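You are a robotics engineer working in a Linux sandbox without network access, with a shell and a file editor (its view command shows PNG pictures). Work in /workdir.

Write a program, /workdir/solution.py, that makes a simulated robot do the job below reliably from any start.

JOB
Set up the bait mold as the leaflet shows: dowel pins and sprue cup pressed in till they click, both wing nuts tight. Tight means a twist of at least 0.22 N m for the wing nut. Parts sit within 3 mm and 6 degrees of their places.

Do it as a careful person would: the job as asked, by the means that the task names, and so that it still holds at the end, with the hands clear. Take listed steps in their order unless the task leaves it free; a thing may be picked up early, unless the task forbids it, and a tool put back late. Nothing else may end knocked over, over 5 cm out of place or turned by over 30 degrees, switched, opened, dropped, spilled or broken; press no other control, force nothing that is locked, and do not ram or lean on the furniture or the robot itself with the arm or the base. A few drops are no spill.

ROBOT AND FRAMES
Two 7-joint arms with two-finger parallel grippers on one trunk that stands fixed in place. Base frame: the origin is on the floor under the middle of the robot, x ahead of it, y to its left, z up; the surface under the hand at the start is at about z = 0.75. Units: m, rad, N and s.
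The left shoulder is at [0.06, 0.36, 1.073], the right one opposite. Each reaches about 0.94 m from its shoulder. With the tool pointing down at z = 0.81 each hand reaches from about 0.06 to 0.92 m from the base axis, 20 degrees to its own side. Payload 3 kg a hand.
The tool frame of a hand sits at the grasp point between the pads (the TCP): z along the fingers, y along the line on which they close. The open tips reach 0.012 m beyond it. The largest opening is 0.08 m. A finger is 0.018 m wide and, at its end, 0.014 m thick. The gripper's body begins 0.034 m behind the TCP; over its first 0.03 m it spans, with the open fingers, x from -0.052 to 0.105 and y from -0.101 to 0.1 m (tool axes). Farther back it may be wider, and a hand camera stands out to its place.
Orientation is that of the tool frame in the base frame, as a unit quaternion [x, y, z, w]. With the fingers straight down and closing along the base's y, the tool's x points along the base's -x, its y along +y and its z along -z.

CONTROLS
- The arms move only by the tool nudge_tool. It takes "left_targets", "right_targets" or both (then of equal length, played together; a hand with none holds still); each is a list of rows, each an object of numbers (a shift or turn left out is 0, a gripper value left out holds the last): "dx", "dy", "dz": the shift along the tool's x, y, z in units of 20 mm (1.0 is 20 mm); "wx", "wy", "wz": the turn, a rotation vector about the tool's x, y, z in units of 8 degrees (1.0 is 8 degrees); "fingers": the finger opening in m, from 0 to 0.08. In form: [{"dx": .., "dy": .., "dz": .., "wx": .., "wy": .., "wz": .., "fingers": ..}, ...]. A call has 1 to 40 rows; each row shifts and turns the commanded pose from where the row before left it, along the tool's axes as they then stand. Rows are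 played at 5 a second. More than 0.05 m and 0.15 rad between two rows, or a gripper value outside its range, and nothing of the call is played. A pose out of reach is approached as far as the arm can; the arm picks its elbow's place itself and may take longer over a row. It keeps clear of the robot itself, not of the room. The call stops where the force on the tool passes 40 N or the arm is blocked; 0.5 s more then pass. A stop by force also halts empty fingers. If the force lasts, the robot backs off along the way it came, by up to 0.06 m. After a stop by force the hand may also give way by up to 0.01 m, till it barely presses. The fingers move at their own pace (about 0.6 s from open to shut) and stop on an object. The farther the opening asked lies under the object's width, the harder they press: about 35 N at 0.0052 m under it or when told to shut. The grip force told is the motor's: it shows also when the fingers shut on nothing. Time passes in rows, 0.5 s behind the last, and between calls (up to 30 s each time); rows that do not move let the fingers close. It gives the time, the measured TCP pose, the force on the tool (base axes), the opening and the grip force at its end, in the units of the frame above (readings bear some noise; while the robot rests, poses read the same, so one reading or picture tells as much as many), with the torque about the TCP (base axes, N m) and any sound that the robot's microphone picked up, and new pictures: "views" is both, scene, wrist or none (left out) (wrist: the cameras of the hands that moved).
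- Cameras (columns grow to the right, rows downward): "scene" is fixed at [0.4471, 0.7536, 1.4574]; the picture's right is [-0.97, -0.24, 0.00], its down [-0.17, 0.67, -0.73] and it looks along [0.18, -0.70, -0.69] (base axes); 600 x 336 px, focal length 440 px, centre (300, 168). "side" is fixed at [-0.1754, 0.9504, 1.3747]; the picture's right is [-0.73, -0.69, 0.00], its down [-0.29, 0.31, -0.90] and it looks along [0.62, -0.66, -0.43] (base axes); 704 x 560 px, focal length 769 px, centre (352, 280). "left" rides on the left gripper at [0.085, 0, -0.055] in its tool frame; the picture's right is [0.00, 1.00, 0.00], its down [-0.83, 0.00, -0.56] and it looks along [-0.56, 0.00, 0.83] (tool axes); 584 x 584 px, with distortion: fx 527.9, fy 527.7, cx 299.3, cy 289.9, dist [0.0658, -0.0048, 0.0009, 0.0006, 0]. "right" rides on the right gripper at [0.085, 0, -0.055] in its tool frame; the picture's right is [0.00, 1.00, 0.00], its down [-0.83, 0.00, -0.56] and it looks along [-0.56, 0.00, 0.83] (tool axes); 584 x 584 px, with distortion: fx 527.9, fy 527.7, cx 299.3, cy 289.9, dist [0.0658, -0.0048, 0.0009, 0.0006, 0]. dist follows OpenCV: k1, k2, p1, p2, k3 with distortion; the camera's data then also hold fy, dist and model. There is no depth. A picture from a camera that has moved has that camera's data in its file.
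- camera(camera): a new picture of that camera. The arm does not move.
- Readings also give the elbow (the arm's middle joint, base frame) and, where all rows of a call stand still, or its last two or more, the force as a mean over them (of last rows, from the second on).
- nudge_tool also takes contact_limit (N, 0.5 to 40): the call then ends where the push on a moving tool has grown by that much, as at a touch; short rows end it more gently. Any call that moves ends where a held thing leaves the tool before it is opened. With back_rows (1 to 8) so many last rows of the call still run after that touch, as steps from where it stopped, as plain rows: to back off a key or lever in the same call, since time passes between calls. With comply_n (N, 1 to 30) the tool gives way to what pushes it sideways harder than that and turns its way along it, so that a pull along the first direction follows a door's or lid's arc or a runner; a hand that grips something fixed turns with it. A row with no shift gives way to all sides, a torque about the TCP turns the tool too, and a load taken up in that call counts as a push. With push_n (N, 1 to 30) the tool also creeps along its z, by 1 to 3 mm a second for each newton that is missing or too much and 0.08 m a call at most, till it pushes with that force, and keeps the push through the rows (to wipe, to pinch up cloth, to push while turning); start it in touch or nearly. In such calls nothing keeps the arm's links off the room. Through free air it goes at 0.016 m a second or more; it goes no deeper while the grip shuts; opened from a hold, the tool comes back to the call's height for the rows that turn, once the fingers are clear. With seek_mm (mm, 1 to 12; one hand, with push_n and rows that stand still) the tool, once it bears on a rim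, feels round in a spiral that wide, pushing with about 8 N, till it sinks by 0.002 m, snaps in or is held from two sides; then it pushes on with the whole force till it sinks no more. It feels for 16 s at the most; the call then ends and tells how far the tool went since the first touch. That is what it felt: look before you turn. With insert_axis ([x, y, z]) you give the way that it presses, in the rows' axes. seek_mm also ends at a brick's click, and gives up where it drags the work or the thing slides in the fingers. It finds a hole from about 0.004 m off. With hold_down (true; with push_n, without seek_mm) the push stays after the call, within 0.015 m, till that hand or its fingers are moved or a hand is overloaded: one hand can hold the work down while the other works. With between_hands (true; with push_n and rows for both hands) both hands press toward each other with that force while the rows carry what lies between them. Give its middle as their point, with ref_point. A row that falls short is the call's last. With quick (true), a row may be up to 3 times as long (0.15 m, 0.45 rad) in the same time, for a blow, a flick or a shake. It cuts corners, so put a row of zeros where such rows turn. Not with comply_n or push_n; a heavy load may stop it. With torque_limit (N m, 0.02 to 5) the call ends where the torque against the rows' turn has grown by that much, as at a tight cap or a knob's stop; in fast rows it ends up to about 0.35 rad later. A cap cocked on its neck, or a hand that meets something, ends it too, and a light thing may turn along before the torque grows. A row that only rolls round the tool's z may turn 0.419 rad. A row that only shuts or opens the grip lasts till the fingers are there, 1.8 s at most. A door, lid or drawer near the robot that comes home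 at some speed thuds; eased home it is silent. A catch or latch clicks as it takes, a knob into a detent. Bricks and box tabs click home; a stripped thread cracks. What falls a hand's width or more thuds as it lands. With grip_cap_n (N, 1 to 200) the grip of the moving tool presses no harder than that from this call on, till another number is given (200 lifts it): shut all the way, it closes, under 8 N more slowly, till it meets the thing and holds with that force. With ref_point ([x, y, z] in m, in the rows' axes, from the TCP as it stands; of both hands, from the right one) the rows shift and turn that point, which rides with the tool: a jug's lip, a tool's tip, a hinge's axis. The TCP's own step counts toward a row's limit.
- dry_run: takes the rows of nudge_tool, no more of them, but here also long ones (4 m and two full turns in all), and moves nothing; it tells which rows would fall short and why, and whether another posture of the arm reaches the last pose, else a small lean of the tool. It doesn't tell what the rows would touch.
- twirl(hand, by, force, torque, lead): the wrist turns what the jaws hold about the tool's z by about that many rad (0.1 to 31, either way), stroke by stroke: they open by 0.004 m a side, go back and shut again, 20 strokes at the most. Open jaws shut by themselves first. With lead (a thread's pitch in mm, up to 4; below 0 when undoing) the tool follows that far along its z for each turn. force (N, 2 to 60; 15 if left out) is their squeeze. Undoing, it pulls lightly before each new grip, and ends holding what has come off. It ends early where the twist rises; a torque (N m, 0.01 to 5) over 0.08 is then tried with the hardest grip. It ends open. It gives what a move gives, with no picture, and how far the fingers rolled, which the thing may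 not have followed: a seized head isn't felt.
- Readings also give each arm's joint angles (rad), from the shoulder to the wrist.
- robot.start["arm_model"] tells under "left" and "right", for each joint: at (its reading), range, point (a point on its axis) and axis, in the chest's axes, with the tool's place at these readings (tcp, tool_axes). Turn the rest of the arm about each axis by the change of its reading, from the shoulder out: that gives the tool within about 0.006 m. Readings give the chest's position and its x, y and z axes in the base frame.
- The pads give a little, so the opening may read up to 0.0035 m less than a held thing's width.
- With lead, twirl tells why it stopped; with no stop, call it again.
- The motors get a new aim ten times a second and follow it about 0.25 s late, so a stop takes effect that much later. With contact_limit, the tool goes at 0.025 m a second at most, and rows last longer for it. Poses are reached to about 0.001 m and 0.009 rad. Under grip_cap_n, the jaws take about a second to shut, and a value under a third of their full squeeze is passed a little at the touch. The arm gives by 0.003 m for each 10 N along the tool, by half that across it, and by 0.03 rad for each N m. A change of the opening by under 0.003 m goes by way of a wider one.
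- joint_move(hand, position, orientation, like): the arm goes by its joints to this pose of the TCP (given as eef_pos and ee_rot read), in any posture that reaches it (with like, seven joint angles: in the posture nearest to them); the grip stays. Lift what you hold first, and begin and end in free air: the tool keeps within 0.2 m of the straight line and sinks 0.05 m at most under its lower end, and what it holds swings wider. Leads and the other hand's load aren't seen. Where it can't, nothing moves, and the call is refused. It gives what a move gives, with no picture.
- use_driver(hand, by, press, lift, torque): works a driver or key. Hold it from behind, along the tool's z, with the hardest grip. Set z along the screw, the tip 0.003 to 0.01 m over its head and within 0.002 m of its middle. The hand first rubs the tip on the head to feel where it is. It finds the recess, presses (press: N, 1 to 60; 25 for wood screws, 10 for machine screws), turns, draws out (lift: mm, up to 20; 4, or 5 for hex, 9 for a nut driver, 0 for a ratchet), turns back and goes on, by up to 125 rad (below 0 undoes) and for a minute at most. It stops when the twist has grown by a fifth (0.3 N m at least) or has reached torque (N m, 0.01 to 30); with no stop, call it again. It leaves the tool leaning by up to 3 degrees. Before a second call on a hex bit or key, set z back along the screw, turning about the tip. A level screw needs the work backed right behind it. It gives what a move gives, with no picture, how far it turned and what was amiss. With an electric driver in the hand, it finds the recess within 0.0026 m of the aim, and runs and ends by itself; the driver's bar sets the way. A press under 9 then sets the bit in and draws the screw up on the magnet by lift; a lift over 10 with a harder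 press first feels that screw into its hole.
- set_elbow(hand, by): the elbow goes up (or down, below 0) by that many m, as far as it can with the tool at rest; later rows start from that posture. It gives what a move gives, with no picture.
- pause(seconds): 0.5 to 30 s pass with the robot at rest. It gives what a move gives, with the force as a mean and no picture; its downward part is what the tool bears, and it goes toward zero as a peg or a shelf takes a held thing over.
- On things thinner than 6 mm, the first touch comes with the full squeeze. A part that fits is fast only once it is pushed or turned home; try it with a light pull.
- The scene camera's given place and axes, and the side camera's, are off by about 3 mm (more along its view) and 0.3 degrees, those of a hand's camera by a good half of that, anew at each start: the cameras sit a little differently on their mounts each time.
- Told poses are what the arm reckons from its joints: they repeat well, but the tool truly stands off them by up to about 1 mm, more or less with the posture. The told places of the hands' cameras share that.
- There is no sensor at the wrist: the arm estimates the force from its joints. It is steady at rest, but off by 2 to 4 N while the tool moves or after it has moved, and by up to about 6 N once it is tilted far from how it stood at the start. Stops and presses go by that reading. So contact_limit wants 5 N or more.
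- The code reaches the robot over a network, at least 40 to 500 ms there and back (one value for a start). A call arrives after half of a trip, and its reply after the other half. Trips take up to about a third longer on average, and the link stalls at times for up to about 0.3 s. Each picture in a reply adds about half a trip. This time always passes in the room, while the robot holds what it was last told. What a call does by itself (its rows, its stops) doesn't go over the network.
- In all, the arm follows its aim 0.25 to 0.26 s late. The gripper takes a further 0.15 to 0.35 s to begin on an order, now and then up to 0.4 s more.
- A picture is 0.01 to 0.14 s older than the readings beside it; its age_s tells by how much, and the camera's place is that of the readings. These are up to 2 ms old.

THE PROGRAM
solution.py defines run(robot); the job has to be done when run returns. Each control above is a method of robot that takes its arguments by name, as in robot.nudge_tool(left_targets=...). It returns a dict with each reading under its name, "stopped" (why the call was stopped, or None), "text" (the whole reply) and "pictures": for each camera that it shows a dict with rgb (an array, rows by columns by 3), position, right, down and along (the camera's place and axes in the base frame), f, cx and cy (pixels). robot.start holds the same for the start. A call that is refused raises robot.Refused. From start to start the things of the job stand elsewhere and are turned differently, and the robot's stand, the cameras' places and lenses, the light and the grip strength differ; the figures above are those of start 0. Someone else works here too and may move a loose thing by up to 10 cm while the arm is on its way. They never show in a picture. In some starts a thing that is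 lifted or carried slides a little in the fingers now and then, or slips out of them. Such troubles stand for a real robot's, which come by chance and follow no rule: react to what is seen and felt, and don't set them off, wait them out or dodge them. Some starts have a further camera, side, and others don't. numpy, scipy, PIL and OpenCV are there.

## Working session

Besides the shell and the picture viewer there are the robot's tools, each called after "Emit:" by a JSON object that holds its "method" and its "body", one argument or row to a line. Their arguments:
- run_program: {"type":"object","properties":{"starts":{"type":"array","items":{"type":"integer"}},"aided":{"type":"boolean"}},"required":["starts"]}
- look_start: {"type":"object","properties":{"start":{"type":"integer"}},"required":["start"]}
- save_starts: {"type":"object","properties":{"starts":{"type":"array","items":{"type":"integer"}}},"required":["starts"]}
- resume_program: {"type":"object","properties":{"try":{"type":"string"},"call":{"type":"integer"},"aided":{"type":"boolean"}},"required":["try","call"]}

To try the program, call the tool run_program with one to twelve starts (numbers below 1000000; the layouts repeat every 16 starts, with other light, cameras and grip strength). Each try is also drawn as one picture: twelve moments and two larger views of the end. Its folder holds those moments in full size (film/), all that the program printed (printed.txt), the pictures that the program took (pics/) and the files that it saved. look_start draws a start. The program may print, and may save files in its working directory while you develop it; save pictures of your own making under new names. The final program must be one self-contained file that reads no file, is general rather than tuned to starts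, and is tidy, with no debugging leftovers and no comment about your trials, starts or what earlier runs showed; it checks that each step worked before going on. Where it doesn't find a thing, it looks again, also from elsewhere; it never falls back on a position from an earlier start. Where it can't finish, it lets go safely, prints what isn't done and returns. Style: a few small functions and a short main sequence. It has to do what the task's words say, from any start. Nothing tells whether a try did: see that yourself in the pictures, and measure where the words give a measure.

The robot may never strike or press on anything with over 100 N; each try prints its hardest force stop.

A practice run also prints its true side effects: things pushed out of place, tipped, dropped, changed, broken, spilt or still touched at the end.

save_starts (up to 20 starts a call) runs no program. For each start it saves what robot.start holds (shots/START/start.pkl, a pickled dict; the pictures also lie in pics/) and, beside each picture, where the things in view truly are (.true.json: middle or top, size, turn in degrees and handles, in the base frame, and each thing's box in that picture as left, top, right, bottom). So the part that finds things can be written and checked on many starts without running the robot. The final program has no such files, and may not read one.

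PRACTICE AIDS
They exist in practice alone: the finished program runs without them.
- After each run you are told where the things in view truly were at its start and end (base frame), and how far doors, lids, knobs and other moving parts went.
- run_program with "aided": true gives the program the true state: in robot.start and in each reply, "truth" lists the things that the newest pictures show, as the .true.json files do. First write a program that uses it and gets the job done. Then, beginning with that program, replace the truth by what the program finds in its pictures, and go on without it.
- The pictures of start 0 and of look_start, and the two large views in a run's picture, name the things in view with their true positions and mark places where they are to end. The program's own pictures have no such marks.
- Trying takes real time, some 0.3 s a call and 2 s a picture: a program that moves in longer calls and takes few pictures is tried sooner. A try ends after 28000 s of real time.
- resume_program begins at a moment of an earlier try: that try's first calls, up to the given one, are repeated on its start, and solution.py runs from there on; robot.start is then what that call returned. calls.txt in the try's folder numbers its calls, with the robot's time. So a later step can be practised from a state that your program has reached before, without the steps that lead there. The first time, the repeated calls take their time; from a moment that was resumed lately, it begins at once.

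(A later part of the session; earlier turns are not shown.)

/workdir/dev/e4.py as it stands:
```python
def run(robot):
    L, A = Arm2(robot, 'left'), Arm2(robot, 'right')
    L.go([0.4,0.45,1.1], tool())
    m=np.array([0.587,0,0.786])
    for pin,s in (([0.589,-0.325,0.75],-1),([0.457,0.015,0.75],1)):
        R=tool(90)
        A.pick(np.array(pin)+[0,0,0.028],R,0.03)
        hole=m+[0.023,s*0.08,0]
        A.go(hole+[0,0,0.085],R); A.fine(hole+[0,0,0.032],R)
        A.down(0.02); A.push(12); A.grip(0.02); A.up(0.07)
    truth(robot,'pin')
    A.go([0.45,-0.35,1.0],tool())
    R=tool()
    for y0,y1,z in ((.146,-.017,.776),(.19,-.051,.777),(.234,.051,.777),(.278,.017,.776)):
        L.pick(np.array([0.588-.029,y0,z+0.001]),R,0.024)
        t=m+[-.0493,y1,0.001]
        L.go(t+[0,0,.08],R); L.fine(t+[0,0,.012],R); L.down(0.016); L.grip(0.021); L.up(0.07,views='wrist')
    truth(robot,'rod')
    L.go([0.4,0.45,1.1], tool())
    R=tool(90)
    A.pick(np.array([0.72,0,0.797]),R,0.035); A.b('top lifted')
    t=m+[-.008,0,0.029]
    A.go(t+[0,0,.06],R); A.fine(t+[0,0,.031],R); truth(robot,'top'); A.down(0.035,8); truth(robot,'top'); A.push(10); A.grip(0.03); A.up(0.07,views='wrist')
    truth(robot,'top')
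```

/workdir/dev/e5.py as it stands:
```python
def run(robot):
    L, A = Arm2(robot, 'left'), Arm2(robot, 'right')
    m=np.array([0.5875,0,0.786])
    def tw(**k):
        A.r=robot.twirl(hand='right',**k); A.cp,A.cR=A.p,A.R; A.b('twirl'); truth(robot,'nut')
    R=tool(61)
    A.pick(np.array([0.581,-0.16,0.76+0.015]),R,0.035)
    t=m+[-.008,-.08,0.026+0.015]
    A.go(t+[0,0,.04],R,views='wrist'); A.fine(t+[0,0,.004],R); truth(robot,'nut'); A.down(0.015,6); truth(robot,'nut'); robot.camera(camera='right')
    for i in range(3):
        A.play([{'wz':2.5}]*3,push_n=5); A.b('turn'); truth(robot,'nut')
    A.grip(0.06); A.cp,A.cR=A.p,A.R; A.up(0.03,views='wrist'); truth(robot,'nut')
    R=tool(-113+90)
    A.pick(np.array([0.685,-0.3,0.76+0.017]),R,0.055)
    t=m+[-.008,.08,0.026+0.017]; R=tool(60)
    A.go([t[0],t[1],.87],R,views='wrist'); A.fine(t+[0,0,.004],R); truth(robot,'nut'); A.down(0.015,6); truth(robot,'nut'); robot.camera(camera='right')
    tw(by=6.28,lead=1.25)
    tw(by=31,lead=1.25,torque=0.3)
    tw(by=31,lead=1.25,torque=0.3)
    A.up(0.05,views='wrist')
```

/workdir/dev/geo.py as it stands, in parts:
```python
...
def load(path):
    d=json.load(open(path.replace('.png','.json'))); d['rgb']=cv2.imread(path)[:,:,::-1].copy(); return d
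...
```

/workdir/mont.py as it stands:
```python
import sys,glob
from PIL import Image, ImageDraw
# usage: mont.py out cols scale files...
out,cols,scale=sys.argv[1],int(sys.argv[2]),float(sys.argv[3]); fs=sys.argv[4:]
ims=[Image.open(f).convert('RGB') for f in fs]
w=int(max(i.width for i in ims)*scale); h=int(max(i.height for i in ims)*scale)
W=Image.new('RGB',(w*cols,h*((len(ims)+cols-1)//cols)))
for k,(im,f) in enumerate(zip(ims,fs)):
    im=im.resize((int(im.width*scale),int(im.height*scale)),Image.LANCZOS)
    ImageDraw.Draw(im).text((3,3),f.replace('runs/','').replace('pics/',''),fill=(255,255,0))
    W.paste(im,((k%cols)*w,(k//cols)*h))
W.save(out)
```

View /workdir/v/a.png

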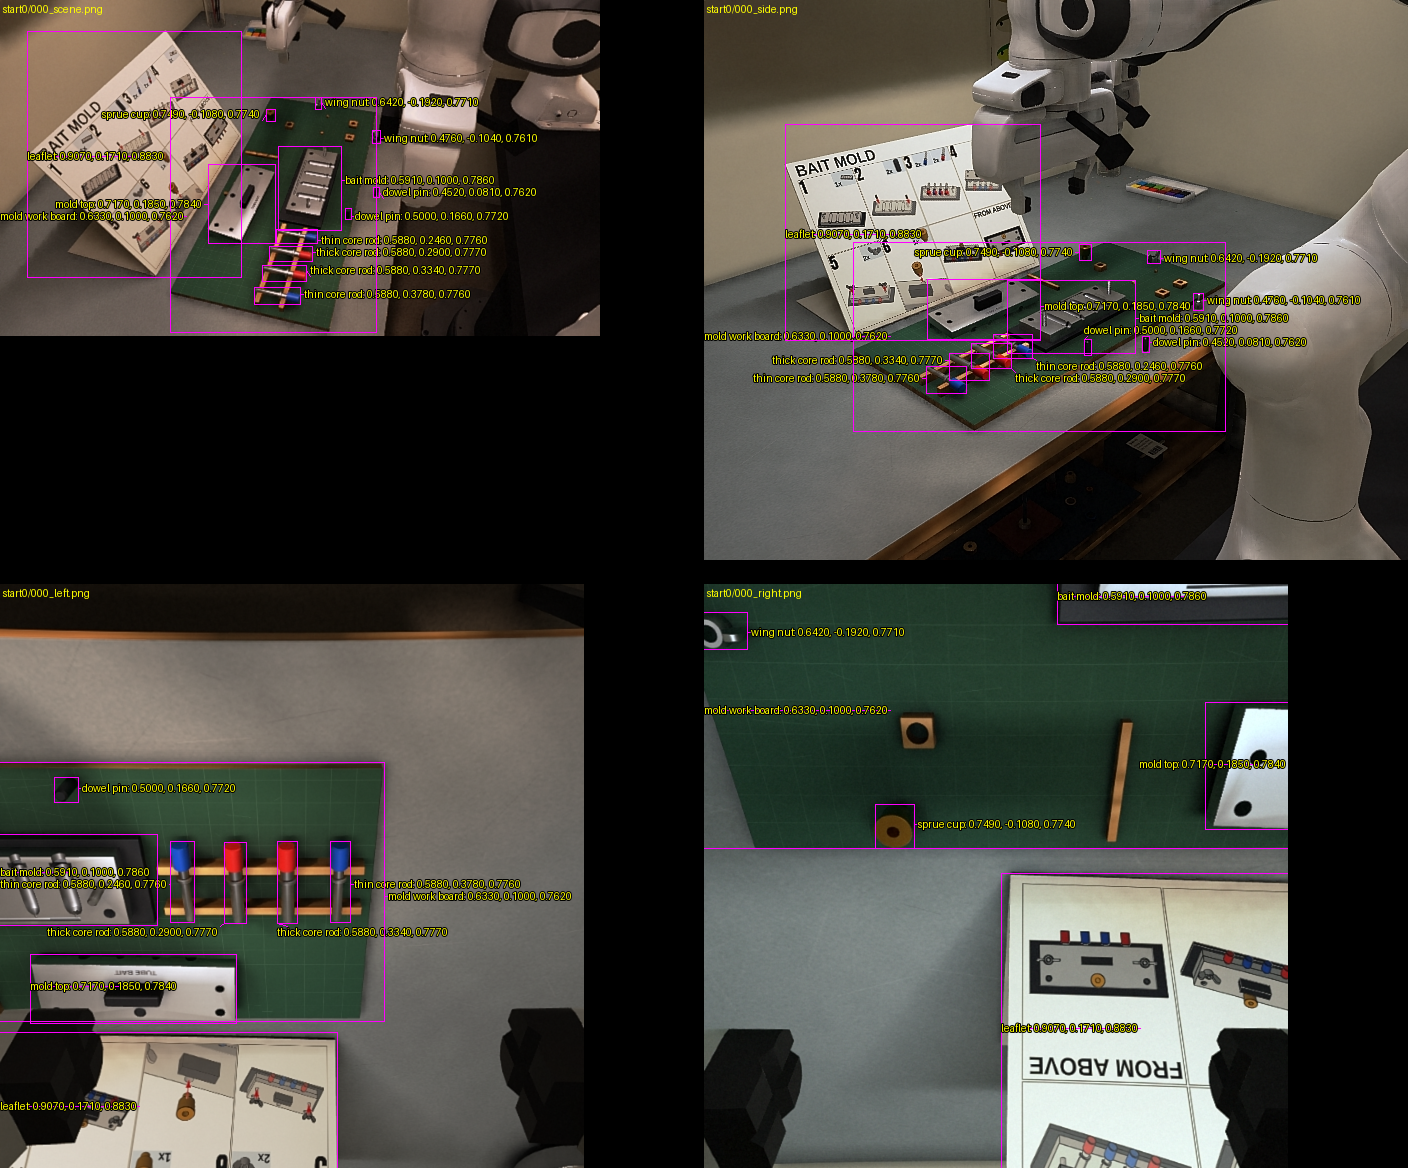

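```bash
cd /workdir && python3 - <<'E'
import pickle,numpy as np
np.set_printoptions(suppress=True,linewidth=200)
for s in range(16):
    d=pickle.load(open(f'shots/{s}/start.pkl','rb'))
    p=d['pictures']
    print(s,d['chest position'],d['left_eef_pos'],d['right_eef_pos'],p['scene']['position'],p['scene']['rgb'].shape,round(p['scene']['f']),p['left']['rgb'].shape,round(p['left']['f']),p['right']['rgb'].shape,round(p['right']['f']),p['right'].get('dist'))
print(d.keys()); print(d['arm_model']['right']); print({k:v for k,v in p['right'].items() if k!='rgb'})
E
tail -3 runs/006_start9/calls.txt | cut -c1-200; tail -12 runs/007_start9/calls.txt | cut -c1-200; ls -la --time-style=full-iso runs/006_start9 runs/007_start9 dev/e4.py dev/e5.py| cut -c30-; sed -n 2p runs/010_start8/printed.txt | cut -c1-600
```

```text
0 [-0.0, 0.0001, 1.073] [0.4075, 0.3453, 1.0893] [0.6732, -0.0401, 1.0177] [0.4471 0.7536 1.4574] (336, 600, 3) 440 (584, 584, 3) 528 (584, 584, 3) 528 [ 0.0658 -0.0048  0.0009  0.0006  0.    ]
1 [0.0001, -0.0002, 1.0729] [0.5147, 0.1138, 1.0636] [0.5151, -0.2697, 1.0394] [0.9793 0.5253 1.86  ] (336, 600, 3) 462 (584, 584, 3) 528 (584, 584, 3) 528 [ 0.0658 -0.0048  0.0009  0.0006  0.    ]
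2 [0.0001, -0.0, 1.0731] [0.513, 0.2911, 1.0291] [0.6135, -0.298, 1.0714] [0.9067 0.5817 1.5487] (336, 600, 3) 344 (584, 584, 3) 528 (584, 584, 3) 528 [ 0.0658 -0.0048  0.0009  0.0006  0.    ]
3 [0.0001, 0.0001, 1.0731] [0.5371, 0.1602, 1.0218] [0.5377, -0.2401, 1.093] [0.9971 0.4219 1.5675] (336, 600, 3) 347 (584, 584, 3) 528 (584, 584, 3) 528 [ 0.0658 -0.0048  0.0009  0.0006  0.    ]
4 [0.0001, 0.0, 1.073] [0.523, 0.2297, 1.0702] [0.5398, -0.2489, 1.0467] [0.6765 0.3835 1.6285] (336, 600, 3) 462 (584, 584, 3) 528 (584, 584, 3) 528 [ 0.0658 -0.0048  0.0009  0.0006  0.    ]
5 [0.0001, -0.0, 1.073] [0.5084, 0.3032, 1.0069] [0.5683, -0.1248, 1.0339] [0.847  0.6212 1.5934] (336, 600, 3) 373 (584, 584, 3) 528 (584, 584, 3) 528 [ 0.0658 -0.0048  0.0009  0.0006  0.    ]
6 [0.0001, 0.0002, 1.073] [0.3806, 0.3542, 1.0933] [0.6635, -0.1084, 1.0512] [0.9728 0.6842 1.3797] (336, 600, 3) 420 (584, 584, 3) 528 (584, 584, 3) 528 [ 0.0658 -0.0048  0.0009  0.0006  0.    ]
7 [-0.0, 0.0001, 1.0731] [0.5738, 0.1572, 1.0745] [0.5336, -0.2935, 1.041] [ 0.9986 -0.4992  1.6031] (336, 600, 3) 376 (584, 584, 3) 528 (584, 584, 3) 528 [ 0.0658 -0.0048  0.0009  0.0006  0.    ]
8 [-0.0, 0.0, 1.0731] [0.5203, 0.3179, 1.0398] [0.5244, -0.1791, 1.0055] [0.6943 0.7874 1.3816] (336, 600, 3) 402 (584, 584, 3) 528 (584, 584, 3) 528 [ 0.0658 -0.0048  0.0009  0.0006  0.    ]
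9 [0.0002, 0.0001, 1.073] [0.5309, 0.1351, 1.0652] [0.4718, -0.2544, 1.0913] [ 0.5851 -0.6275  1.6094] (336, 600, 3) 391 (584, 584, 3) 528 (584, 584, 3) 528 [ 0.0658 -0.0048  0.0009  0.0006  0.    ]
10 [0.0001, 0.0001, 1.0731] [0.5393, 0.2454, 1.0374] [0.6246, -0.2148, 1.1099] [ 0.9266 -0.6481  1.475 ] (336, 600, 3) 406 (584, 584, 3) 528 (584, 584, 3) 528 [ 0.0658 -0.0048  0.0009  0.0006  0.    ]
11 [0.0001, -0.0001, 1.073] [0.4771, 0.2867, 1.1123] [0.5109, -0.1207, 1.0662] [ 0.4815 -0.5158  1.572 ] (336, 600, 3) 382 (584, 584, 3) 528 (584, 584, 3) 528 [ 0.0658 -0.0048  0.0009  0.0006  0.    ]
12 [0.0, -0.0001, 1.073] [0.5447, 0.318, 1.0433] [0.5533, -0.1336, 1.0255] [ 0.8573 -0.5358  1.4698] (336, 600, 3) 384 (584, 584, 3) 528 (584, 584, 3) 528 [ 0.0658 -0.0048  0.0009  0.0006  0.    ]
13 [-0.0001, -0.0001, 1.0729] [0.5112, 0.241, 1.0655] [0.6659, -0.1157, 1.0465] [0.4246 0.7695 1.3532] (336, 600, 3) 414 (584, 584, 3) 528 (584, 584, 3) 528 [ 0.0658 -0.0048  0.0009  0.0006  0.    ]
14 [-0.0, 0.0001, 1.0728] [0.4792, 0.0764, 1.0202] [0.4529, -0.3049, 1.0773] [ 0.4197 -0.7872  1.3929] (336, 600, 3) 388 (584, 584, 3) 528 (584, 584, 3) 528 [ 0.0658 -0.0048  0.0009  0.0006  0.    ]
15 [-0.0001, -0.0, 1.0729] [0.4801, 0.2706, 1.0415] [0.5054, -0.2549, 1.0275] [0.761  1.0102 1.5508] (336, 600, 3) 462 (584, 584, 3) 528 (584, 584, 3) 528 [ 0.0658 -0.0048  0.0009  0.0006  0.    ]
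dict_keys(['stopped', 'text', 'clock', 'left_eef_pos', 'left_ee_rot', 'left_force', 'left_torque', 'left_finger_gap', 'left_finger_force', 'left_joint angles', 'left_elbow', 'right_eef_pos', 'right_ee_rot', 'right_force', 'right_torque', 'right_finger_gap', 'right_finger_force', 'right_joint angles', 'right_elbow', 'chest position', 'chest axes', 'pictures', 'arm_model'])
{'at': [0.12758, -0.21712, 0.1021, 2.43142, 0.02758, 0.92537, 0.21066], 'range': [[-2.86234, 2.86234], [-1.72788, 1.72788], [-2.86234, 2.86234], [0.10472, 3.03687], [-2.86234, 2.86234], [-0.57596, 3.12414], [-3.64774, 2.07694]], 'point': [[0.06, -0.36, 0.0], [0.06, -0.36, 0.0], [-0.0075, -0.3687, 0.3086], [0.0709, -0.3501, 0.3263], [0.419, -0.2733, 0.1615], [0.419, -0.2733, 0.1615], [0.5052, -0.2548, 0.0546]], 'axis': [[0.0, 0.0, 1.0], [-0.1273, 0.9919, 0.0], [-0.2137, -0.0274, 0.9765], [-0.2254, 0.974, -0.022], [0.7818, 0.1673, -0.6007], [-0.2092, 0.9779, 0.0001], [0.0011, 0.0003, -1.0]], 'slides': [False, False, False, False, False, False, False], 'tcp': [0.5053, -0.2548, -0.0454], 'tool_axes': [[-1.0, -0.0001, -0.0011], [-0.0001, 1.0, 0.0003], [0.0011, 0.0003, -1.0]]}
{'position': array([ 0.4203, -0.255 ,  1.0824]), 'right': array([ 0.0001,  1.    , -0.0022]), 'down': array([0.8264, 0.0011, 0.5631]), 'along': array([ 0.5631, -0.0019, -0.8264]), 'f': 527.9, 'cx': 299.3, 'cy': 289.9, 'fy': 527.7, 'dist': array([ 0.0658, -0.0048,  0.0009,  0.0006,  0.    ]), 'model': 'radial', 'age_s': 0.024}
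139 191.4 s nudge_tool
140 192.6 s nudge_tool
141 192.8 s camera
181 239.4 s nudge_tool
182 239.6 s camera
183 241.9 s nudge_tool
184 242.1 s camera
185 242.4 s camera
186 274.0 s twirl
187 274.3 s camera
188 345.4 s twirl
189 345.6 s camera
190 422.7 s twirl
191 422.9 s camera
192 424.1 s nudge_tool
 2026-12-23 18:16:16.500840402 +0000 dev/e4.py
 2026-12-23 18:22:01.571846026 +0000 dev/e5.py



4096 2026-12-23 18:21:36.301748135 +0000 .
4096 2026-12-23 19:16:41.925887561 +0000 ..
3036 1970-01-01 00:00:00.000000000 +0000 calls.txt
4096 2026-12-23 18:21:36.277748134 +0000 film
9011 1970-01-01 00:00:00.000000000 +0000 film.png
4096 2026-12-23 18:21:22.286824627 +0000 pics
5791 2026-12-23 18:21:22.297747545 +0000 printed.txt
5594 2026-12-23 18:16:41.768282935 +0000 solution.py



4096 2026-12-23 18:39:51.605794333 +0000 .
4096 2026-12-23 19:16:41.925887561 +0000 ..
4142 1970-01-01 00:00:00.000000000 +0000 calls.txt
4096 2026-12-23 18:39:51.573794332 +0000 film
7527 1970-01-01 00:00:00.000000000 +0000 film.png
4096 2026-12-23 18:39:24.212174630 +0000 pics
3312 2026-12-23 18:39:21.513793064 +0000 printed.txt
5516 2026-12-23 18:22:28.529470018 +0000 solution.py
{'stopped': None, 'text': 'right hand would fall short: row 9, 10, 11, 12, 13 (row 9: the arm is stretched; short by 0.011 m and 0.0 rad; no clear posture reaches the last pose from here)', 'right hand would fall short': 'row 9, 10, 11, 12, 13 (row 9: the arm is stretched; short by 0.011 m and 0.0 rad; no clear posture reaches the last pose from here)', 'truth': [{'name': 'thick core rod', 'centre': [0.638, 0.334, 0.777], 'size': [0.016, 0.08, 0.016], 'yaw': -90.0, 'tilt': 0, 'foot_top_z': [0.769, 0.786]}, {'name': 'thin core rod', 'centre': [0.638, 0.378, 0.776], 'size': [0.014, 0.08, 0.014],
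```

```bash
cd /workdir
cat > dev/p1.py <<'E'
"""Sets up the bait mold: dowel pins, core rods, top, wing nuts, sprue cup.

Things are found by matching the edges of their shapes to the hand cameras' pictures.
Lengths are in mm and angles in degrees; a pose is a 4 x 4 matrix in the base frame.
"""
import itertools

import cv2
import numpy as np
from numpy.linalg import inv, norm
from scipy.spatial import ConvexHull
from scipy.spatial.transform import Rotation


class Trouble(Exception):
    """A step did not work."""


# ---------------------------------------------------------------- geometry

def shift(x=0.0, y=0.0, z=0.0):
    pose = np.eye(4)
    pose[:3, 3] = x, y, z
    return pose


def turn(x=0.0, y=0.0, z=0.0):
    """The pose that turns by the rotation vector (x, y, z)."""
    pose = np.eye(4)
    pose[:3, :3] = cv2.Rodrigues(np.radians([x, y, z]))[0]
    return pose


def place(pose):
    return pose[:3, 3]


def rotation_vector(pose):
    return Rotation.from_matrix(pose[:3, :3]).as_rotvec(degrees=True)


def moved(pose, points):
    return np.asarray(points, float) @ pose[:3, :3].T + place(pose)


def stepped(pose, step):
    """The pose shifted by step[:3] and turned about its own origin by step[3:], in base axes."""
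    return shift(*(place(pose) + step[:3])) @ turn(*step[3:]) @ shift(*-place(pose)) @ pose


def step_between(first, second):
    return np.r_[place(second) - place(first), rotation_vector(second @ inv(first))]


def tilt(direction, other=(0, 0, 1)):
    """The angle between two unit vectors."""
    return np.degrees(np.arccos(np.clip(np.dot(direction, other), -1, 1)))


def box(xs, ys, zs):
    return np.array(list(itertools.product(xs, ys, zs)), float)


def circle(x, y, z, radius, sides=24):
    angles = np.linspace(0, 2 * np.pi, sides + 1)
    return np.c_[x + radius * np.cos(angles), y + radius * np.sin(angles), z + 0 * angles]


def lathe(*profile, x=0, y=0):
    """The corners of a body turned about z from (radius, height) pairs."""
    return np.vstack([circle(x, y, z, radius)[1:] for radius, z in profile])


def crossing(planes, origins, directions):
    """Where rays enter and leave a convex solid, in lengths of their directions."""
    outside = origins @ planes[:, :3].T + planes[:, 3]
    rate = directions @ planes[:, :3].T
    along = -outside / np.where(abs(rate) < 1e-9, 1e-9, rate)
    entering = rate <= -1e-9
    return np.where(entering, along, -np.inf).max(-1), np.where(entering, np.inf, along).min(-1)


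class Shape:
    """A body of convex solids. Marks are lines on its faces, as (corners, face normal)."""

    def __init__(self, solids, marks=(), spacing=1.5):
        self.solids = solids
        self.corners = np.vstack(solids)
        hulls = [ConvexHull(solid) for solid in solids]
        self.planes = [np.unique(hull.equations.round(5), axis=0) for hull in hulls]
        edges = [(a, b, up, up, True) for line, up in marks for a, b in zip(line, line[1:])]
        for hull in hulls:
            normals = hull.equations[:, :3]
            for (face, corner), other in np.ndenumerate(hull.neighbors):
                bend = normals[face] @ normals[other]
                if face < other and bend < 0.9999:
                    ends = hull.points[np.delete(hull.simplices[face], corner)]
                    edges.append((*ends, normals[face], normals[other], bend < 0.8))
        samples = []
        for a, b, first, second, sharp in edges:
            run = np.subtract(b, a)
            count = int(norm(run) / spacing) + 1
            samples += [[*(a + run * (i + 0.5) / count), *run / count, *first, *second, sharp]
                        for i in range(count)]
        self.points, self.runs, self.first, self.second, sharp = np.hsplit(np.array(samples), [3, 6, 9, 12])
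        self.sharp = sharp[:, 0] > 0

    def outline(self, eye):
        """The pieces of edge that show from a point: their middles and their runs."""
        sight = self.points - eye
        first, second = (sight * self.first).sum(1) < 0, (sight * self.second).sum(1) < 0
        shown = np.flatnonzero((first != second) | (self.sharp & first))
        for planes in self.planes if len(self.planes) > 1 else ():
            enter, leave = crossing(planes + [0, 0, 0, 0.05], eye, sight[shown])
            shown = shown[enter >= np.minimum(leave, 1)]
        return self.points[shown], self.runs[shown]


E
cat > dev/p3.py <<'E'
# ---------------------------------------------------------------- arms

FINGERS_DOWN = turn(y=180)
LENS = np.array([[0, -0.827, -0.562, 85], [1, 0, 0, 0], [0, -0.562, 0.827, -55], [0, 0, 0, 1]])
ROW_UNITS = dict(dx=20, dy=20, dz=20, wx=8, wy=8, wz=8)


def rows_along(poses):
    """The rows of nudge_tool that lead from each pose to the next."""
    rows = []
    for first, second in zip(poses, poses[1:]):
        change = inv(first) @ second
        values = [*place(change), *rotation_vector(change)]
        rows.append({key: float(value / unit) for (key, unit), value in zip(ROW_UNITS.items(), values)})
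    return rows


class Arm:
    """One arm: its readings, its reach and its moves."""

    def __init__(self, robot, name):
        self.robot, self.name, self.reply = robot, name, robot.start
        self.side = 1 if name == "left" else -1
        chest_axes = np.transpose(robot.start["chest axes"])
        shoulder = robot.start["chest position"] + chest_axes @ robot.start["arm_model"][name]["point"][1]
        self.shoulder = 1000 * shoulder
        self.aim = self.pose
        self.mount = np.eye(4)  # how the camera truly sits, against its told place
        self.load = None  # the held shape and its pose in the tool frame

    def reading(self, key):
        return np.array(self.reply[f"{self.name}_{key}"])

    @property
    def pose(self):
        pose = shift(*1000 * self.reading("eef_pos"))
        pose[:3, :3] = Rotation.from_quat(self.reading("ee_rot")).as_matrix()
        return pose

    @property
    def gap(self):
        return 1000 * float(self.reading("finger_gap"))

    def bearing(self, point):
        return np.degrees(np.arctan2(point[1] - self.shoulder[1], point[0] - self.shoulder[0]))

    def angles(self, pose):
        """The tool's lean (x, y of a rotation vector) and its heading, within the last joint's range."""
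        axis = np.array([pose[1, 2], -pose[0, 2]])
        lean = axis / max(norm(axis), 1e-9) * tilt(-pose[:3, 2])
        upright = turn(*-lean) @ pose @ FINGERS_DOWN
        heading, bearing = np.degrees(np.arctan2(upright[1, 0], upright[0, 0])), self.bearing(place(pose))
        return np.r_[lean, bearing + self.side * ((self.side * (heading - bearing) + 225) % 360 - 225)]

    def roll(self, pose):
        """How far the last joint stands from the middle of its range."""
        return self.side * (self.angles(pose)[2] - self.bearing(place(pose))) + 45

    def stretch(self, pose):
        """The distance from the shoulder to the wrist."""
        along = pose[:3, 2]
        flange = place(pose) - 207 * along - self.shoulder
        across = flange - (flange @ along) * along
        return norm(flange - 88 * across / norm(across))

    def reaches(self, pose):
        return self.stretch(pose) < 695 and abs(self.roll(pose)) < 150

    def path(self, stops, step=40):
        """Poses a row apart through the given ones."""
        poses = [stops[0]]
        for first, second in zip(stops, stops[1:]):
            a, b = (np.r_[place(pose), self.angles(pose)] for pose in (first, second))
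            swing = np.hypot(norm((b - a)[3:5]), abs(b - a)[5] + 0.3 * norm((b - a)[3:5]))
            count = int(max(norm((b - a)[:3]) / step, swing / 8)) + 1
            poses += [shift(*at[:3]) @ turn(*at[3:5]) @ turn(z=at[5]) @ FINGERS_DOWN
                      for at in np.linspace(a, b, count + 1)[1:]]
        return poses

    def play(self, rows, **options):
        """Plays rows; tells whether they ran to their end."""
        for begin in range(0, len(rows), 40):
            self.reply = self.robot.nudge_tool(**{f"{self.name}_targets": rows[begin:begin + 40]}, **options)
            if self.reply["stopped"]:
                break
        if self.reply["stopped"] or "push_n" in options:
            self.aim = self.pose
        return not self.reply["stopped"]

    def go(self, *stops, fingers=None, step=40, rest=0, **options):
        rows = rows_along(self.path([self.aim, *stops], step)) + [{}] * rest
        if fingers is not None:
            rows[0]["fingers"] = fingers / 1000
        self.aim = stops[-1]
        return self.play(rows, **options)

    def settle(self, pose):
        """Goes to a pose close by and takes out what the arm falls short of it."""
        self.go(pose)
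        for _ in range(6):
            error = step_between(self.pose, pose)
            if norm(error[:2]) < 0.35 and abs(error[2]) < 0.8 and norm(error[3:]) < 0.3:
                break
            self.go(stepped(self.aim, 0.6 * error))

    def viewpoint(self, target, distance, heading=0, pitch=0):
        """A pose from which the camera faces the target, leaning outward as far as the reach asks."""
        for lean in range(0, 45, 5):
            bearing = self.bearing(target)
            lens = turn(z=bearing) @ turn(y=-lean) @ turn(z=heading - bearing) @ turn(y=180 - pitch) @ LENS
            pose = shift(*(target - place(lens))) @ lens @ shift(z=-distance) @ inv(LENS)
            if self.reaches(pose):
                return pose
        return None


E
python3 - <<'E'
import numpy as np
L=np.array([[0, -0.827, -0.562],[1,0,0],[0,-0.562,0.827]]); print(np.linalg.det(L), L@L.T, np.degrees(np.arctan2(.562,.827)))
E
cat > dev/x1.py <<'E'
import pickle
def run(robot):
    arms = {n: Arm(robot, n) for n in ("left", "right")}
    T = {}
    def note(r):
        for t in r.get('truth', []): T[(t['name'], tuple(t.get('centre', ())))] = t
    note(robot.start); note(robot.camera(camera='scene'))
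    mold = np.array([t for t in T.values() if t['name'] == 'bait mold'][0]['centre']) * 1000 - [3.5, 0, 0]
    log = []
    def park(a): a.go(shift(300, 500 * a.side, 1100) @ FINGERS_DOWN)
    def shot(a, pose, tag):
        if pose is None: print('no pose', tag); return
        a.go(pose, rest=2, views='wrist'); r = a.reply
        if r['stopped'] or norm(place(a.pose) - place(pose)) > 3: print(tag, r['stopped'], np.round(step_between(a.pose, pose), 1)); a.aim = a.pose
        note(r)
        log.append(dict(tag=tag, arm=a.name, pose=a.pose, gap=a.gap, picture=r['pictures'][a.name], truth=r['truth']))
    park(arms['left'])
    for a in (arms['right'], arms['left']):
        s = a.side
        shot(a, a.viewpoint(mold, 330, 0, -10), 'find')
        for h, d, p in ((0, 210, 0), (90, 170, 0), (180, 210, 0), (120, 190, -25)):
            shot(a, a.viewpoint(mold + [0, 35 * s, 0], d, -s * h, p), 'cal')
        a.go(shift(*place(a.aim)[:2], 1000) @ FINGERS_DOWN)
        for x, y in {-1: ((-70, -10), (-190, -120), (-70, -230), (-190, -340)), 1: ((-190, 80), (-70, 180), (-190, 280))}[s]:
            shot(a, a.viewpoint(np.array([mold[0] + x + 131, mold[1] + y, 750]), 402, 0, -15), 'survey')
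        for t in list(T.values()):
            if t['name'] in ('dowel pin', 'wing nut', 'sprue cup'):
                c = np.array(t['centre']) * 1000
                if (c[1] > 60) == (s > 0):
                    for h, d, p in ((0, 230, 0), (-60 * s, 200, -10)):
                        shot(a, a.viewpoint(c, d, h, p), 'near')
        park(a)
    print('clock', a.reply['clock'])
    pickle.dump(dict(start=robot.start, log=log), open('data.pkl', 'wb'))
E
cat dev/p1.py dev/p3.py dev/x1.py > solution.py
```

```text
0.9997729999999999 [[ 9.99773000e-01  0.00000000e+00 -1.13153931e-18]
 [ 0.00000000e+00  1.00000000e+00  0.00000000e+00]
 [-1.13153931e-18  0.00000000e+00  9.99773000e-01]] 34.198643612460515
```

```bash
cd /workdir && python3 - <<'E'
s=open('dev/p3.py').read()
s=s.replace("LENS = np.array([[0, -0.827, -0.562, 85], [1, 0, 0, 0], [0, -0.562, 0.827, -55], [0, 0, 0, 1]])","LENS = shift(85, 0, -55) @ turn(y=-34.2) @ turn(z=90)  # a hand's camera in its tool frame")
open('dev/p3.py','w').write(s)
E
cat dev/p1.py dev/p3.py dev/x1.py > solution.py
```

```text
(no output)
```

Emit:
{"method": "run_program", "body": {
  "starts": [1,8],
  "aided": true
}}

```text
start 1: the program ran to its end; ended at 93 s after 33 calls; force stops 0; side effects: none; picture: runs/011_start1/film.png
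truly, at the start (base frame, m): thick core rod middle [0.688, 0.134, 0.777], turned -90.0 degrees; thin core rod middle [0.688, 0.178, 0.776], turned -90.0 degrees; thin core rod middle [0.688, 0.046, 0.776], turned -90.0 degrees; thick core rod middle [0.688, 0.09, 0.777], turned -90.0 degrees; mold top middle [0.828, -0.1, 0.786], turned -90.0 degrees; dowel pin middle [0.613, -0.291, 0.772], turned -112.0 degrees; dowel pin middle [0.789, -0.376, 0.772], turned 75.0 degrees; wing nut middle [0.566, -0.052, 0.757], turned 108.0 degrees; wing nut middle [0.569, -0.153, 0.761], turned 87.0 degrees; sprue cup middle [0.579, -0.083, 0.764], turned -143.0 degrees; bait mold middle [0.691, -0.1, 0.786], turned -90.0 degrees; mold work board middle [0.733, -0.1, 0.762], turned -90.0 degrees
truly, at the end (base frame, m): thick core rod middle [0.688, 0.134, 0.777], turned -90.0 degrees; thin core rod middle [0.688, 0.178, 0.776], turned -90.0 degrees; thin core rod middle [0.688, 0.046, 0.776], turned -90.0 degrees; thick core rod middle [0.688, 0.09, 0.777], turned -90.0 degrees; mold top middle [0.828, -0.1, 0.786], turned -90.0 degrees; dowel pin middle [0.613, -0.291, 0.772], turned -112.0 degrees; dowel pin middle [0.789, -0.376, 0.772], turned 75.0 degrees; wing nut middle [0.566, -0.052, 0.757], turned 108.0 degrees; wing nut middle [0.569, -0.153, 0.761], turned 87.0 degrees; sprue cup middle [0.579, -0.083, 0.764], turned -143.0 degrees
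clock 92.7

start 8: the program ran to its end; ended at 89 s after 33 calls; force stops 0; side effects: none; picture: runs/011_start8/film.png
truly, at the start (base frame, m): thick core rod middle [0.638, 0.334, 0.777], turned -90.0 degrees; thin core rod middle [0.638, 0.378, 0.776], turned -90.0 degrees; thin core rod middle [0.638, 0.246, 0.776], turned -90.0 degrees; thick core rod middle [0.638, 0.29, 0.777], turned -90.0 degrees; mold top middle [0.743, -0.182, 0.778], turned 11.0 degrees; dowel pin middle [0.842, 0.125, 0.755], turned 94.0 degrees; dowel pin middle [0.738, -0.109, 0.772], turned -34.0 degrees; wing nut middle [0.5, 0.075, 0.761], turned 81.0 degrees; wing nut middle [0.85, -0.056, 0.756], turned -111.0 degrees; sprue cup middle [0.723, -0.003, 0.774], turned -29.0 degrees; bait mold middle [0.641, 0.1, 0.786], turned -90.0 degrees; mold work board middle [0.683, 0.1, 0.762], turned -90.0 degrees
truly, at the end (base frame, m): thick core rod middle [0.638, 0.334, 0.777], turned -90.0 degrees; thin core rod middle [0.638, 0.378, 0.776], turned -90.0 degrees; thin core rod middle [0.638, 0.246, 0.776], turned -90.0 degrees; thick core rod middle [0.638, 0.29, 0.777], turned -90.0 degrees; mold top middle [0.743, -0.182, 0.778], turned 11.0 degrees; dowel pin middle [0.842, 0.125, 0.755], turned 94.0 degrees; dowel pin middle [0.738, -0.109, 0.772], turned -34.0 degrees; wing nut middle [0.5, 0.075, 0.761], turned 81.0 degrees; wing nut middle [0.85, -0.056, 0.756], turned -111.0 degrees; sprue cup middle [0.723, -0.003, 0.774], turned -29.0 degrees
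clock 89.1
```

```bash
cd /workdir; ls runs
```

```text
002_start1
003_start0
004_start9
005_start9
006_start9
007_start9
008_start9
009_start9
010_start8
011_start1
011_start8
```

Emit:
{"method": "run_program", "body": {
  "starts": [0,2,3,4,5,6,7],
  "aided": true
}}

```text
start 0: the program ran to its end; ended at 86 s after 33 calls; force stops 0; side effects: none; picture: runs/012_start0/film.png
truly, at the start (base frame, m): thick core rod middle [0.588, 0.334, 0.777], turned -90.0 degrees; thin core rod middle [0.588, 0.378, 0.776], turned -90.0 degrees; thin core rod middle [0.588, 0.246, 0.776], turned -90.0 degrees; thick core rod middle [0.588, 0.29, 0.777], turned -90.0 degrees; mold top middle [0.717, 0.185, 0.784], turned -93.0 degrees; dowel pin middle [0.452, 0.081, 0.762], turned -112.0 degrees; dowel pin middle [0.5, 0.166, 0.772], turned 58.0 degrees; wing nut middle [0.642, -0.192, 0.771], turned 90.0 degrees; wing nut middle [0.476, -0.104, 0.761], turned 122.0 degrees; sprue cup middle [0.749, -0.108, 0.774], turned 132.0 degrees; bait mold middle [0.591, 0.1, 0.786], turned -90.0 degrees; mold work board middle [0.633, 0.1, 0.762], turned -90.0 degrees; leaflet middle [0.907, 0.171, 0.883], turned -92.0 degrees
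truly, at the end (base frame, m): thick core rod middle [0.588, 0.334, 0.777], turned -90.0 degrees; thin core rod middle [0.588, 0.378, 0.776], turned -90.0 degrees; thin core rod middle [0.588, 0.246, 0.776], turned -90.0 degrees; thick core rod middle [0.588, 0.29, 0.777], turned -90.0 degrees; mold top middle [0.717, 0.185, 0.784], turned -93.0 degrees; dowel pin middle [0.452, 0.081, 0.762], turned -112.0 degrees; dowel pin middle [0.5, 0.166, 0.772], turned 58.0 degrees; wing nut middle [0.642, -0.192, 0.771], turned 90.0 degrees; wing nut middle [0.476, -0.104, 0.761], turned 122.0 degrees; sprue cup middle [0.749, -0.108, 0.774], turned 132.0 degrees
clock 85.6

start 2: the program ran to its end; ended at 102 s after 33 calls; force stops 0; side effects: none; picture: runs/012_start2/film.png
truly, at the start (base frame, m): thick core rod middle [0.638, 0.284, 0.777], turned -90.0 degrees; thin core rod middle [0.638, 0.328, 0.776], turned -90.0 degrees; thin core rod middle [0.638, 0.196, 0.776], turned -90.0 degrees; thick core rod middle [0.638, 0.24, 0.777], turned -90.0 degrees; mold top middle [0.778, 0.05, 0.786], turned -90.0 degrees; dowel pin middle [0.822, -0.168, 0.772], turned -101.0 degrees; dowel pin middle [0.759, -0.243, 0.772], turned 115.0 degrees; wing nut middle [0.547, 0.109, 0.771], turned 35.0 degrees; wing nut middle [0.678, -0.27, 0.761], turned 27.0 degrees; sprue cup middle [0.566, 0.064, 0.774], turned 106.0 degrees; bait mold middle [0.641, 0.05, 0.786], turned -90.0 degrees; mold work board middle [0.683, 0.05, 0.762], turned -90.0 degrees
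truly, at the end (base frame, m): thick core rod middle [0.638, 0.284, 0.777], turned -90.0 degrees; thin core rod middle [0.638, 0.328, 0.776], turned -90.0 degrees; thin core rod middle [0.638, 0.196, 0.776], turned -90.0 degrees; thick core rod middle [0.638, 0.24, 0.777], turned -90.0 degrees; mold top middle [0.778, 0.05, 0.786], turned -90.0 degrees; dowel pin middle [0.822, -0.168, 0.772], turned -101.0 degrees; dowel pin middle [0.759, -0.243, 0.772], turned 115.0 degrees; wing nut middle [0.547, 0.109, 0.771], turned 35.0 degrees; wing nut middle [0.678, -0.27, 0.761], turned 27.0 degrees; sprue cup middle [0.566, 0.064, 0.774], turned 106.0 degrees
clock 101.9

start 3: the program ran to its end; ended at 84 s after 33 calls; force stops 0; side effects: none; picture: runs/012_start3/film.png
truly, at the start (base frame, m): thick core rod middle [0.638, 0.234, 0.777], turned -90.0 degrees; thin core rod middle [0.638, 0.278, 0.776], turned -90.0 degrees; thin core rod middle [0.638, 0.146, 0.776], turned -90.0 degrees; thick core rod middle [0.638, 0.19, 0.777], turned -90.0 degrees; mold top middle [0.731, -0.324, 0.777], turned -135.0 degrees; dowel pin middle [0.517, -0.182, 0.762], turned 162.0 degrees; dowel pin middle [0.776, -0.133, 0.772], turned 40.0 degrees; wing nut middle [0.558, -0.299, 0.771], turned 5.0 degrees; wing nut middle [0.846, -0.145, 0.761], turned -86.0 degrees; sprue cup middle [0.529, -0.071, 0.764], turned -105.0 degrees; bait mold middle [0.641, 0.0, 0.786], turned -90.0 degrees; mold work board middle [0.683, 0.0, 0.762], turned -90.0 degrees
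truly, at the end (base frame, m): thick core rod middle [0.638, 0.234, 0.777], turned -90.0 degrees; thin core rod middle [0.638, 0.278, 0.776], turned -90.0 degrees; thin core rod middle [0.638, 0.146, 0.776], turned -90.0 degrees; thick core rod middle [0.638, 0.19, 0.777], turned -90.0 degrees; mold top middle [0.731, -0.324, 0.777], turned -135.0 degrees; dowel pin middle [0.517, -0.182, 0.762], turned 162.0 degrees; dowel pin middle [0.776, -0.133, 0.772], turned 40.0 degrees; wing nut middle [0.558, -0.299, 0.771], turned 5.0 degrees; wing nut middle [0.846, -0.145, 0.761], turned -86.0 degrees; sprue cup middle [0.529, -0.071, 0.764], turned -105.0 degrees
clock 84.5

start 4: the program ran to its end; ended at 105 s after 33 calls; force stops 0; side effects: none; picture: runs/012_start4/film.png
truly, at the start (base frame, m): thick core rod middle [0.688, 0.134, 0.777], turned -90.0 degrees; thin core rod middle [0.688, 0.178, 0.776], turned -90.0 degrees; thin core rod middle [0.688, 0.046, 0.776], turned -90.0 degrees; thick core rod middle [0.688, 0.09, 0.777], turned -90.0 degrees; mold top middle [0.849, -0.053, 0.784], turned -91.0 degrees; dowel pin middle [0.716, -0.423, 0.762], turned -122.0 degrees; dowel pin middle [0.572, -0.065, 0.762], turned 156.0 degrees; wing nut middle [0.559, -0.379, 0.757], turned 93.0 degrees; wing nut middle [0.819, -0.269, 0.771], turned 137.0 degrees; sprue cup middle [0.788, -0.365, 0.774], turned 98.0 degrees; bait mold middle [0.691, -0.1, 0.786], turned -90.0 degrees; mold work board middle [0.733, -0.1, 0.762], turned -90.0 degrees
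truly, at the end (base frame, m): thick core rod middle [0.688, 0.134, 0.777], turned -90.0 degrees; thin core rod middle [0.688, 0.178, 0.776], turned -90.0 degrees; thin core rod middle [0.688, 0.046, 0.776], turned -90.0 degrees; thick core rod middle [0.688, 0.09, 0.777], turned -90.0 degrees; mold top middle [0.849, -0.053, 0.784], turned -91.0 degrees; dowel pin middle [0.716, -0.423, 0.762], turned -122.0 degrees; dowel pin middle [0.572, -0.065, 0.762], turned 156.0 degrees; wing nut middle [0.559, -0.379, 0.757], turned 93.0 degrees; wing nut middle [0.819, -0.269, 0.771], turned 137.0 degrees; sprue cup middle [0.788, -0.365, 0.774], turned 98.0 degrees
clock 104.9

start 5: the program ran to its end; ended at 92 s after 33 calls; force stops 0; side effects: none; picture: runs/012_start5/film.png
truly, at the start (base frame, m): thick core rod middle [0.538, 0.334, 0.777], turned -90.0 degrees; thin core rod middle [0.538, 0.378, 0.776], turned -90.0 degrees; thin core rod middle [0.538, 0.246, 0.776], turned -90.0 degrees; thick core rod middle [0.538, 0.29, 0.777], turned -90.0 degrees; mold top middle [0.687, 0.123, 0.786], turned -84.0 degrees; dowel pin middle [0.609, 0.242, 0.772], turned -118.0 degrees; dowel pin middle [0.424, 0.092, 0.762], turned -24.0 degrees; wing nut middle [0.457, -0.004, 0.771], turned 123.0 degrees; wing nut middle [0.54, -0.236, 0.757], turned -179.0 degrees; sprue cup middle [0.587, -0.131, 0.774], turned 143.0 degrees; bait mold middle [0.541, 0.1, 0.786], turned -90.0 degrees; mold work board middle [0.583, 0.1, 0.762], turned -90.0 degrees; leaflet middle [0.892, 0.218, 0.883], turned -101.0 degrees
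truly, at the end (base frame, m): thick core rod middle [0.538, 0.334, 0.777], turned -90.0 degrees; thin core rod middle [0.538, 0.378, 0.776], turned -90.0 degrees; thin core rod middle [0.538, 0.246, 0.776], turned -90.0 degrees; thick core rod middle [0.538, 0.29, 0.777], turned -90.0 degrees; mold top middle [0.687, 0.123, 0.786], turned -84.0 degrees; dowel pin middle [0.609, 0.242, 0.772], turned -118.0 degrees; dowel pin middle [0.424, 0.092, 0.762], turned -24.0 degrees; wing nut middle [0.457, -0.004, 0.771], turned 123.0 degrees; wing nut middle [0.54, -0.236, 0.757], turned -179.0 degrees; sprue cup middle [0.587, -0.131, 0.774], turned 143.0 degrees
clock 92.2

start 6: the program ran to its end; ended at 91 s after 33 calls; force stops 0; side effects: none; picture: runs/012_start6/film.png
truly, at the start (base frame, m): thick core rod middle [0.588, 0.334, 0.777], turned -90.0 degrees; thin core rod middle [0.588, 0.378, 0.776], turned -90.0 degrees; thin core rod middle [0.588, 0.246, 0.776], turned -90.0 degrees; thick core rod middle [0.588, 0.29, 0.777], turned -90.0 degrees; mold top middle [0.728, 0.1, 0.786], turned -90.0 degrees; dowel pin middle [0.801, -0.062, 0.762], turned -124.0 degrees; dowel pin middle [0.483, 0.169, 0.762], turned 100.0 degrees; wing nut middle [0.639, -0.114, 0.771], turned -95.0 degrees; wing nut middle [0.445, -0.052, 0.761], turned -43.0 degrees; sprue cup middle [0.455, 0.098, 0.764], turned -177.0 degrees; bait mold middle [0.591, 0.1, 0.786], turned -90.0 degrees; mold work board middle [0.633, 0.1, 0.762], turned -90.0 degrees; leaflet middle [0.945, 0.145, 0.883], turned -82.0 degrees
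truly, at the end (base frame, m): thick core rod middle [0.588, 0.334, 0.777], turned -90.0 degrees; thin core rod middle [0.588, 0.378, 0.776], turned -90.0 degrees; thin core rod middle [0.588, 0.246, 0.776], turned -90.0 degrees; thick core rod middle [0.588, 0.29, 0.777], turned -90.0 degrees; mold top middle [0.728, 0.1, 0.786], turned -90.0 degrees; dowel pin middle [0.801, -0.062, 0.762], turned -124.0 degrees; dowel pin middle [0.483, 0.169, 0.762], turned 100.0 degrees; wing nut middle [0.639, -0.114, 0.771], turned -95.0 degrees; wing nut middle [0.445, -0.052, 0.761], turned -43.0 degrees; sprue cup middle [0.455, 0.098, 0.764], turned -177.0 degrees
clock 90.9

start 7: the program ran to its end; ended at 90 s after 33 calls; force stops 0; side effects: none; picture: runs/012_start7/film.png
truly, at the start (base frame, m): thick core rod middle [0.688, 0.184, 0.777], turned -90.0 degrees; thin core rod middle [0.688, 0.228, 0.776], turned -90.0 degrees; thin core rod middle [0.688, 0.096, 0.776], turned -90.0 degrees; thick core rod middle [0.688, 0.14, 0.777], turned -90.0 degrees; mold top middle [0.828, -0.05, 0.786], turned -90.0 degrees; dowel pin middle [0.595, -0.003, 0.772], turned 126.0 degrees; dowel pin middle [0.689, -0.347, 0.772], turned 157.0 degrees; wing nut middle [0.771, -0.273, 0.771], turned -147.0 degrees; wing nut middle [0.829, -0.286, 0.771], turned 42.0 degrees; sprue cup middle [0.864, -0.233, 0.774], turned 4.0 degrees; bait mold middle [0.691, -0.05, 0.786], turned -90.0 degrees; mold work board middle [0.733, -0.05, 0.762], turned -90.0 degrees
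truly, at the end (base frame, m): thick core rod middle [0.688, 0.184, 0.777], turned -90.0 degrees; thin core rod middle [0.688, 0.228, 0.776], turned -90.0 degrees; thin core rod middle [0.688, 0.096, 0.776], turned -90.0 degrees; thick core rod middle [0.688, 0.14, 0.777], turned -90.0 degrees; mold top middle [0.828, -0.05, 0.786], turned -90.0 degrees; dowel pin middle [0.595, -0.003, 0.772], turned 126.0 degrees; dowel pin middle [0.689, -0.347, 0.772], turned 157.0 degrees; wing nut middle [0.771, -0.273, 0.771], turned -147.0 degrees; wing nut middle [0.829, -0.286, 0.771], turned 42.0 degrees; sprue cup middle [0.864, -0.233, 0.774], turned 4.0 degrees
clock 89.6
```

```bash
cd /workdir; ls runs/011_start1; python3 mont.py v/a.png 5 0.55 $(ls runs/011_start1/pics/*.png | grep -v /000_ | grep -v scene | head -25)
```

```text
calls.txt
data.pkl
film
film.png
pics
printed.txt
solution.py
```

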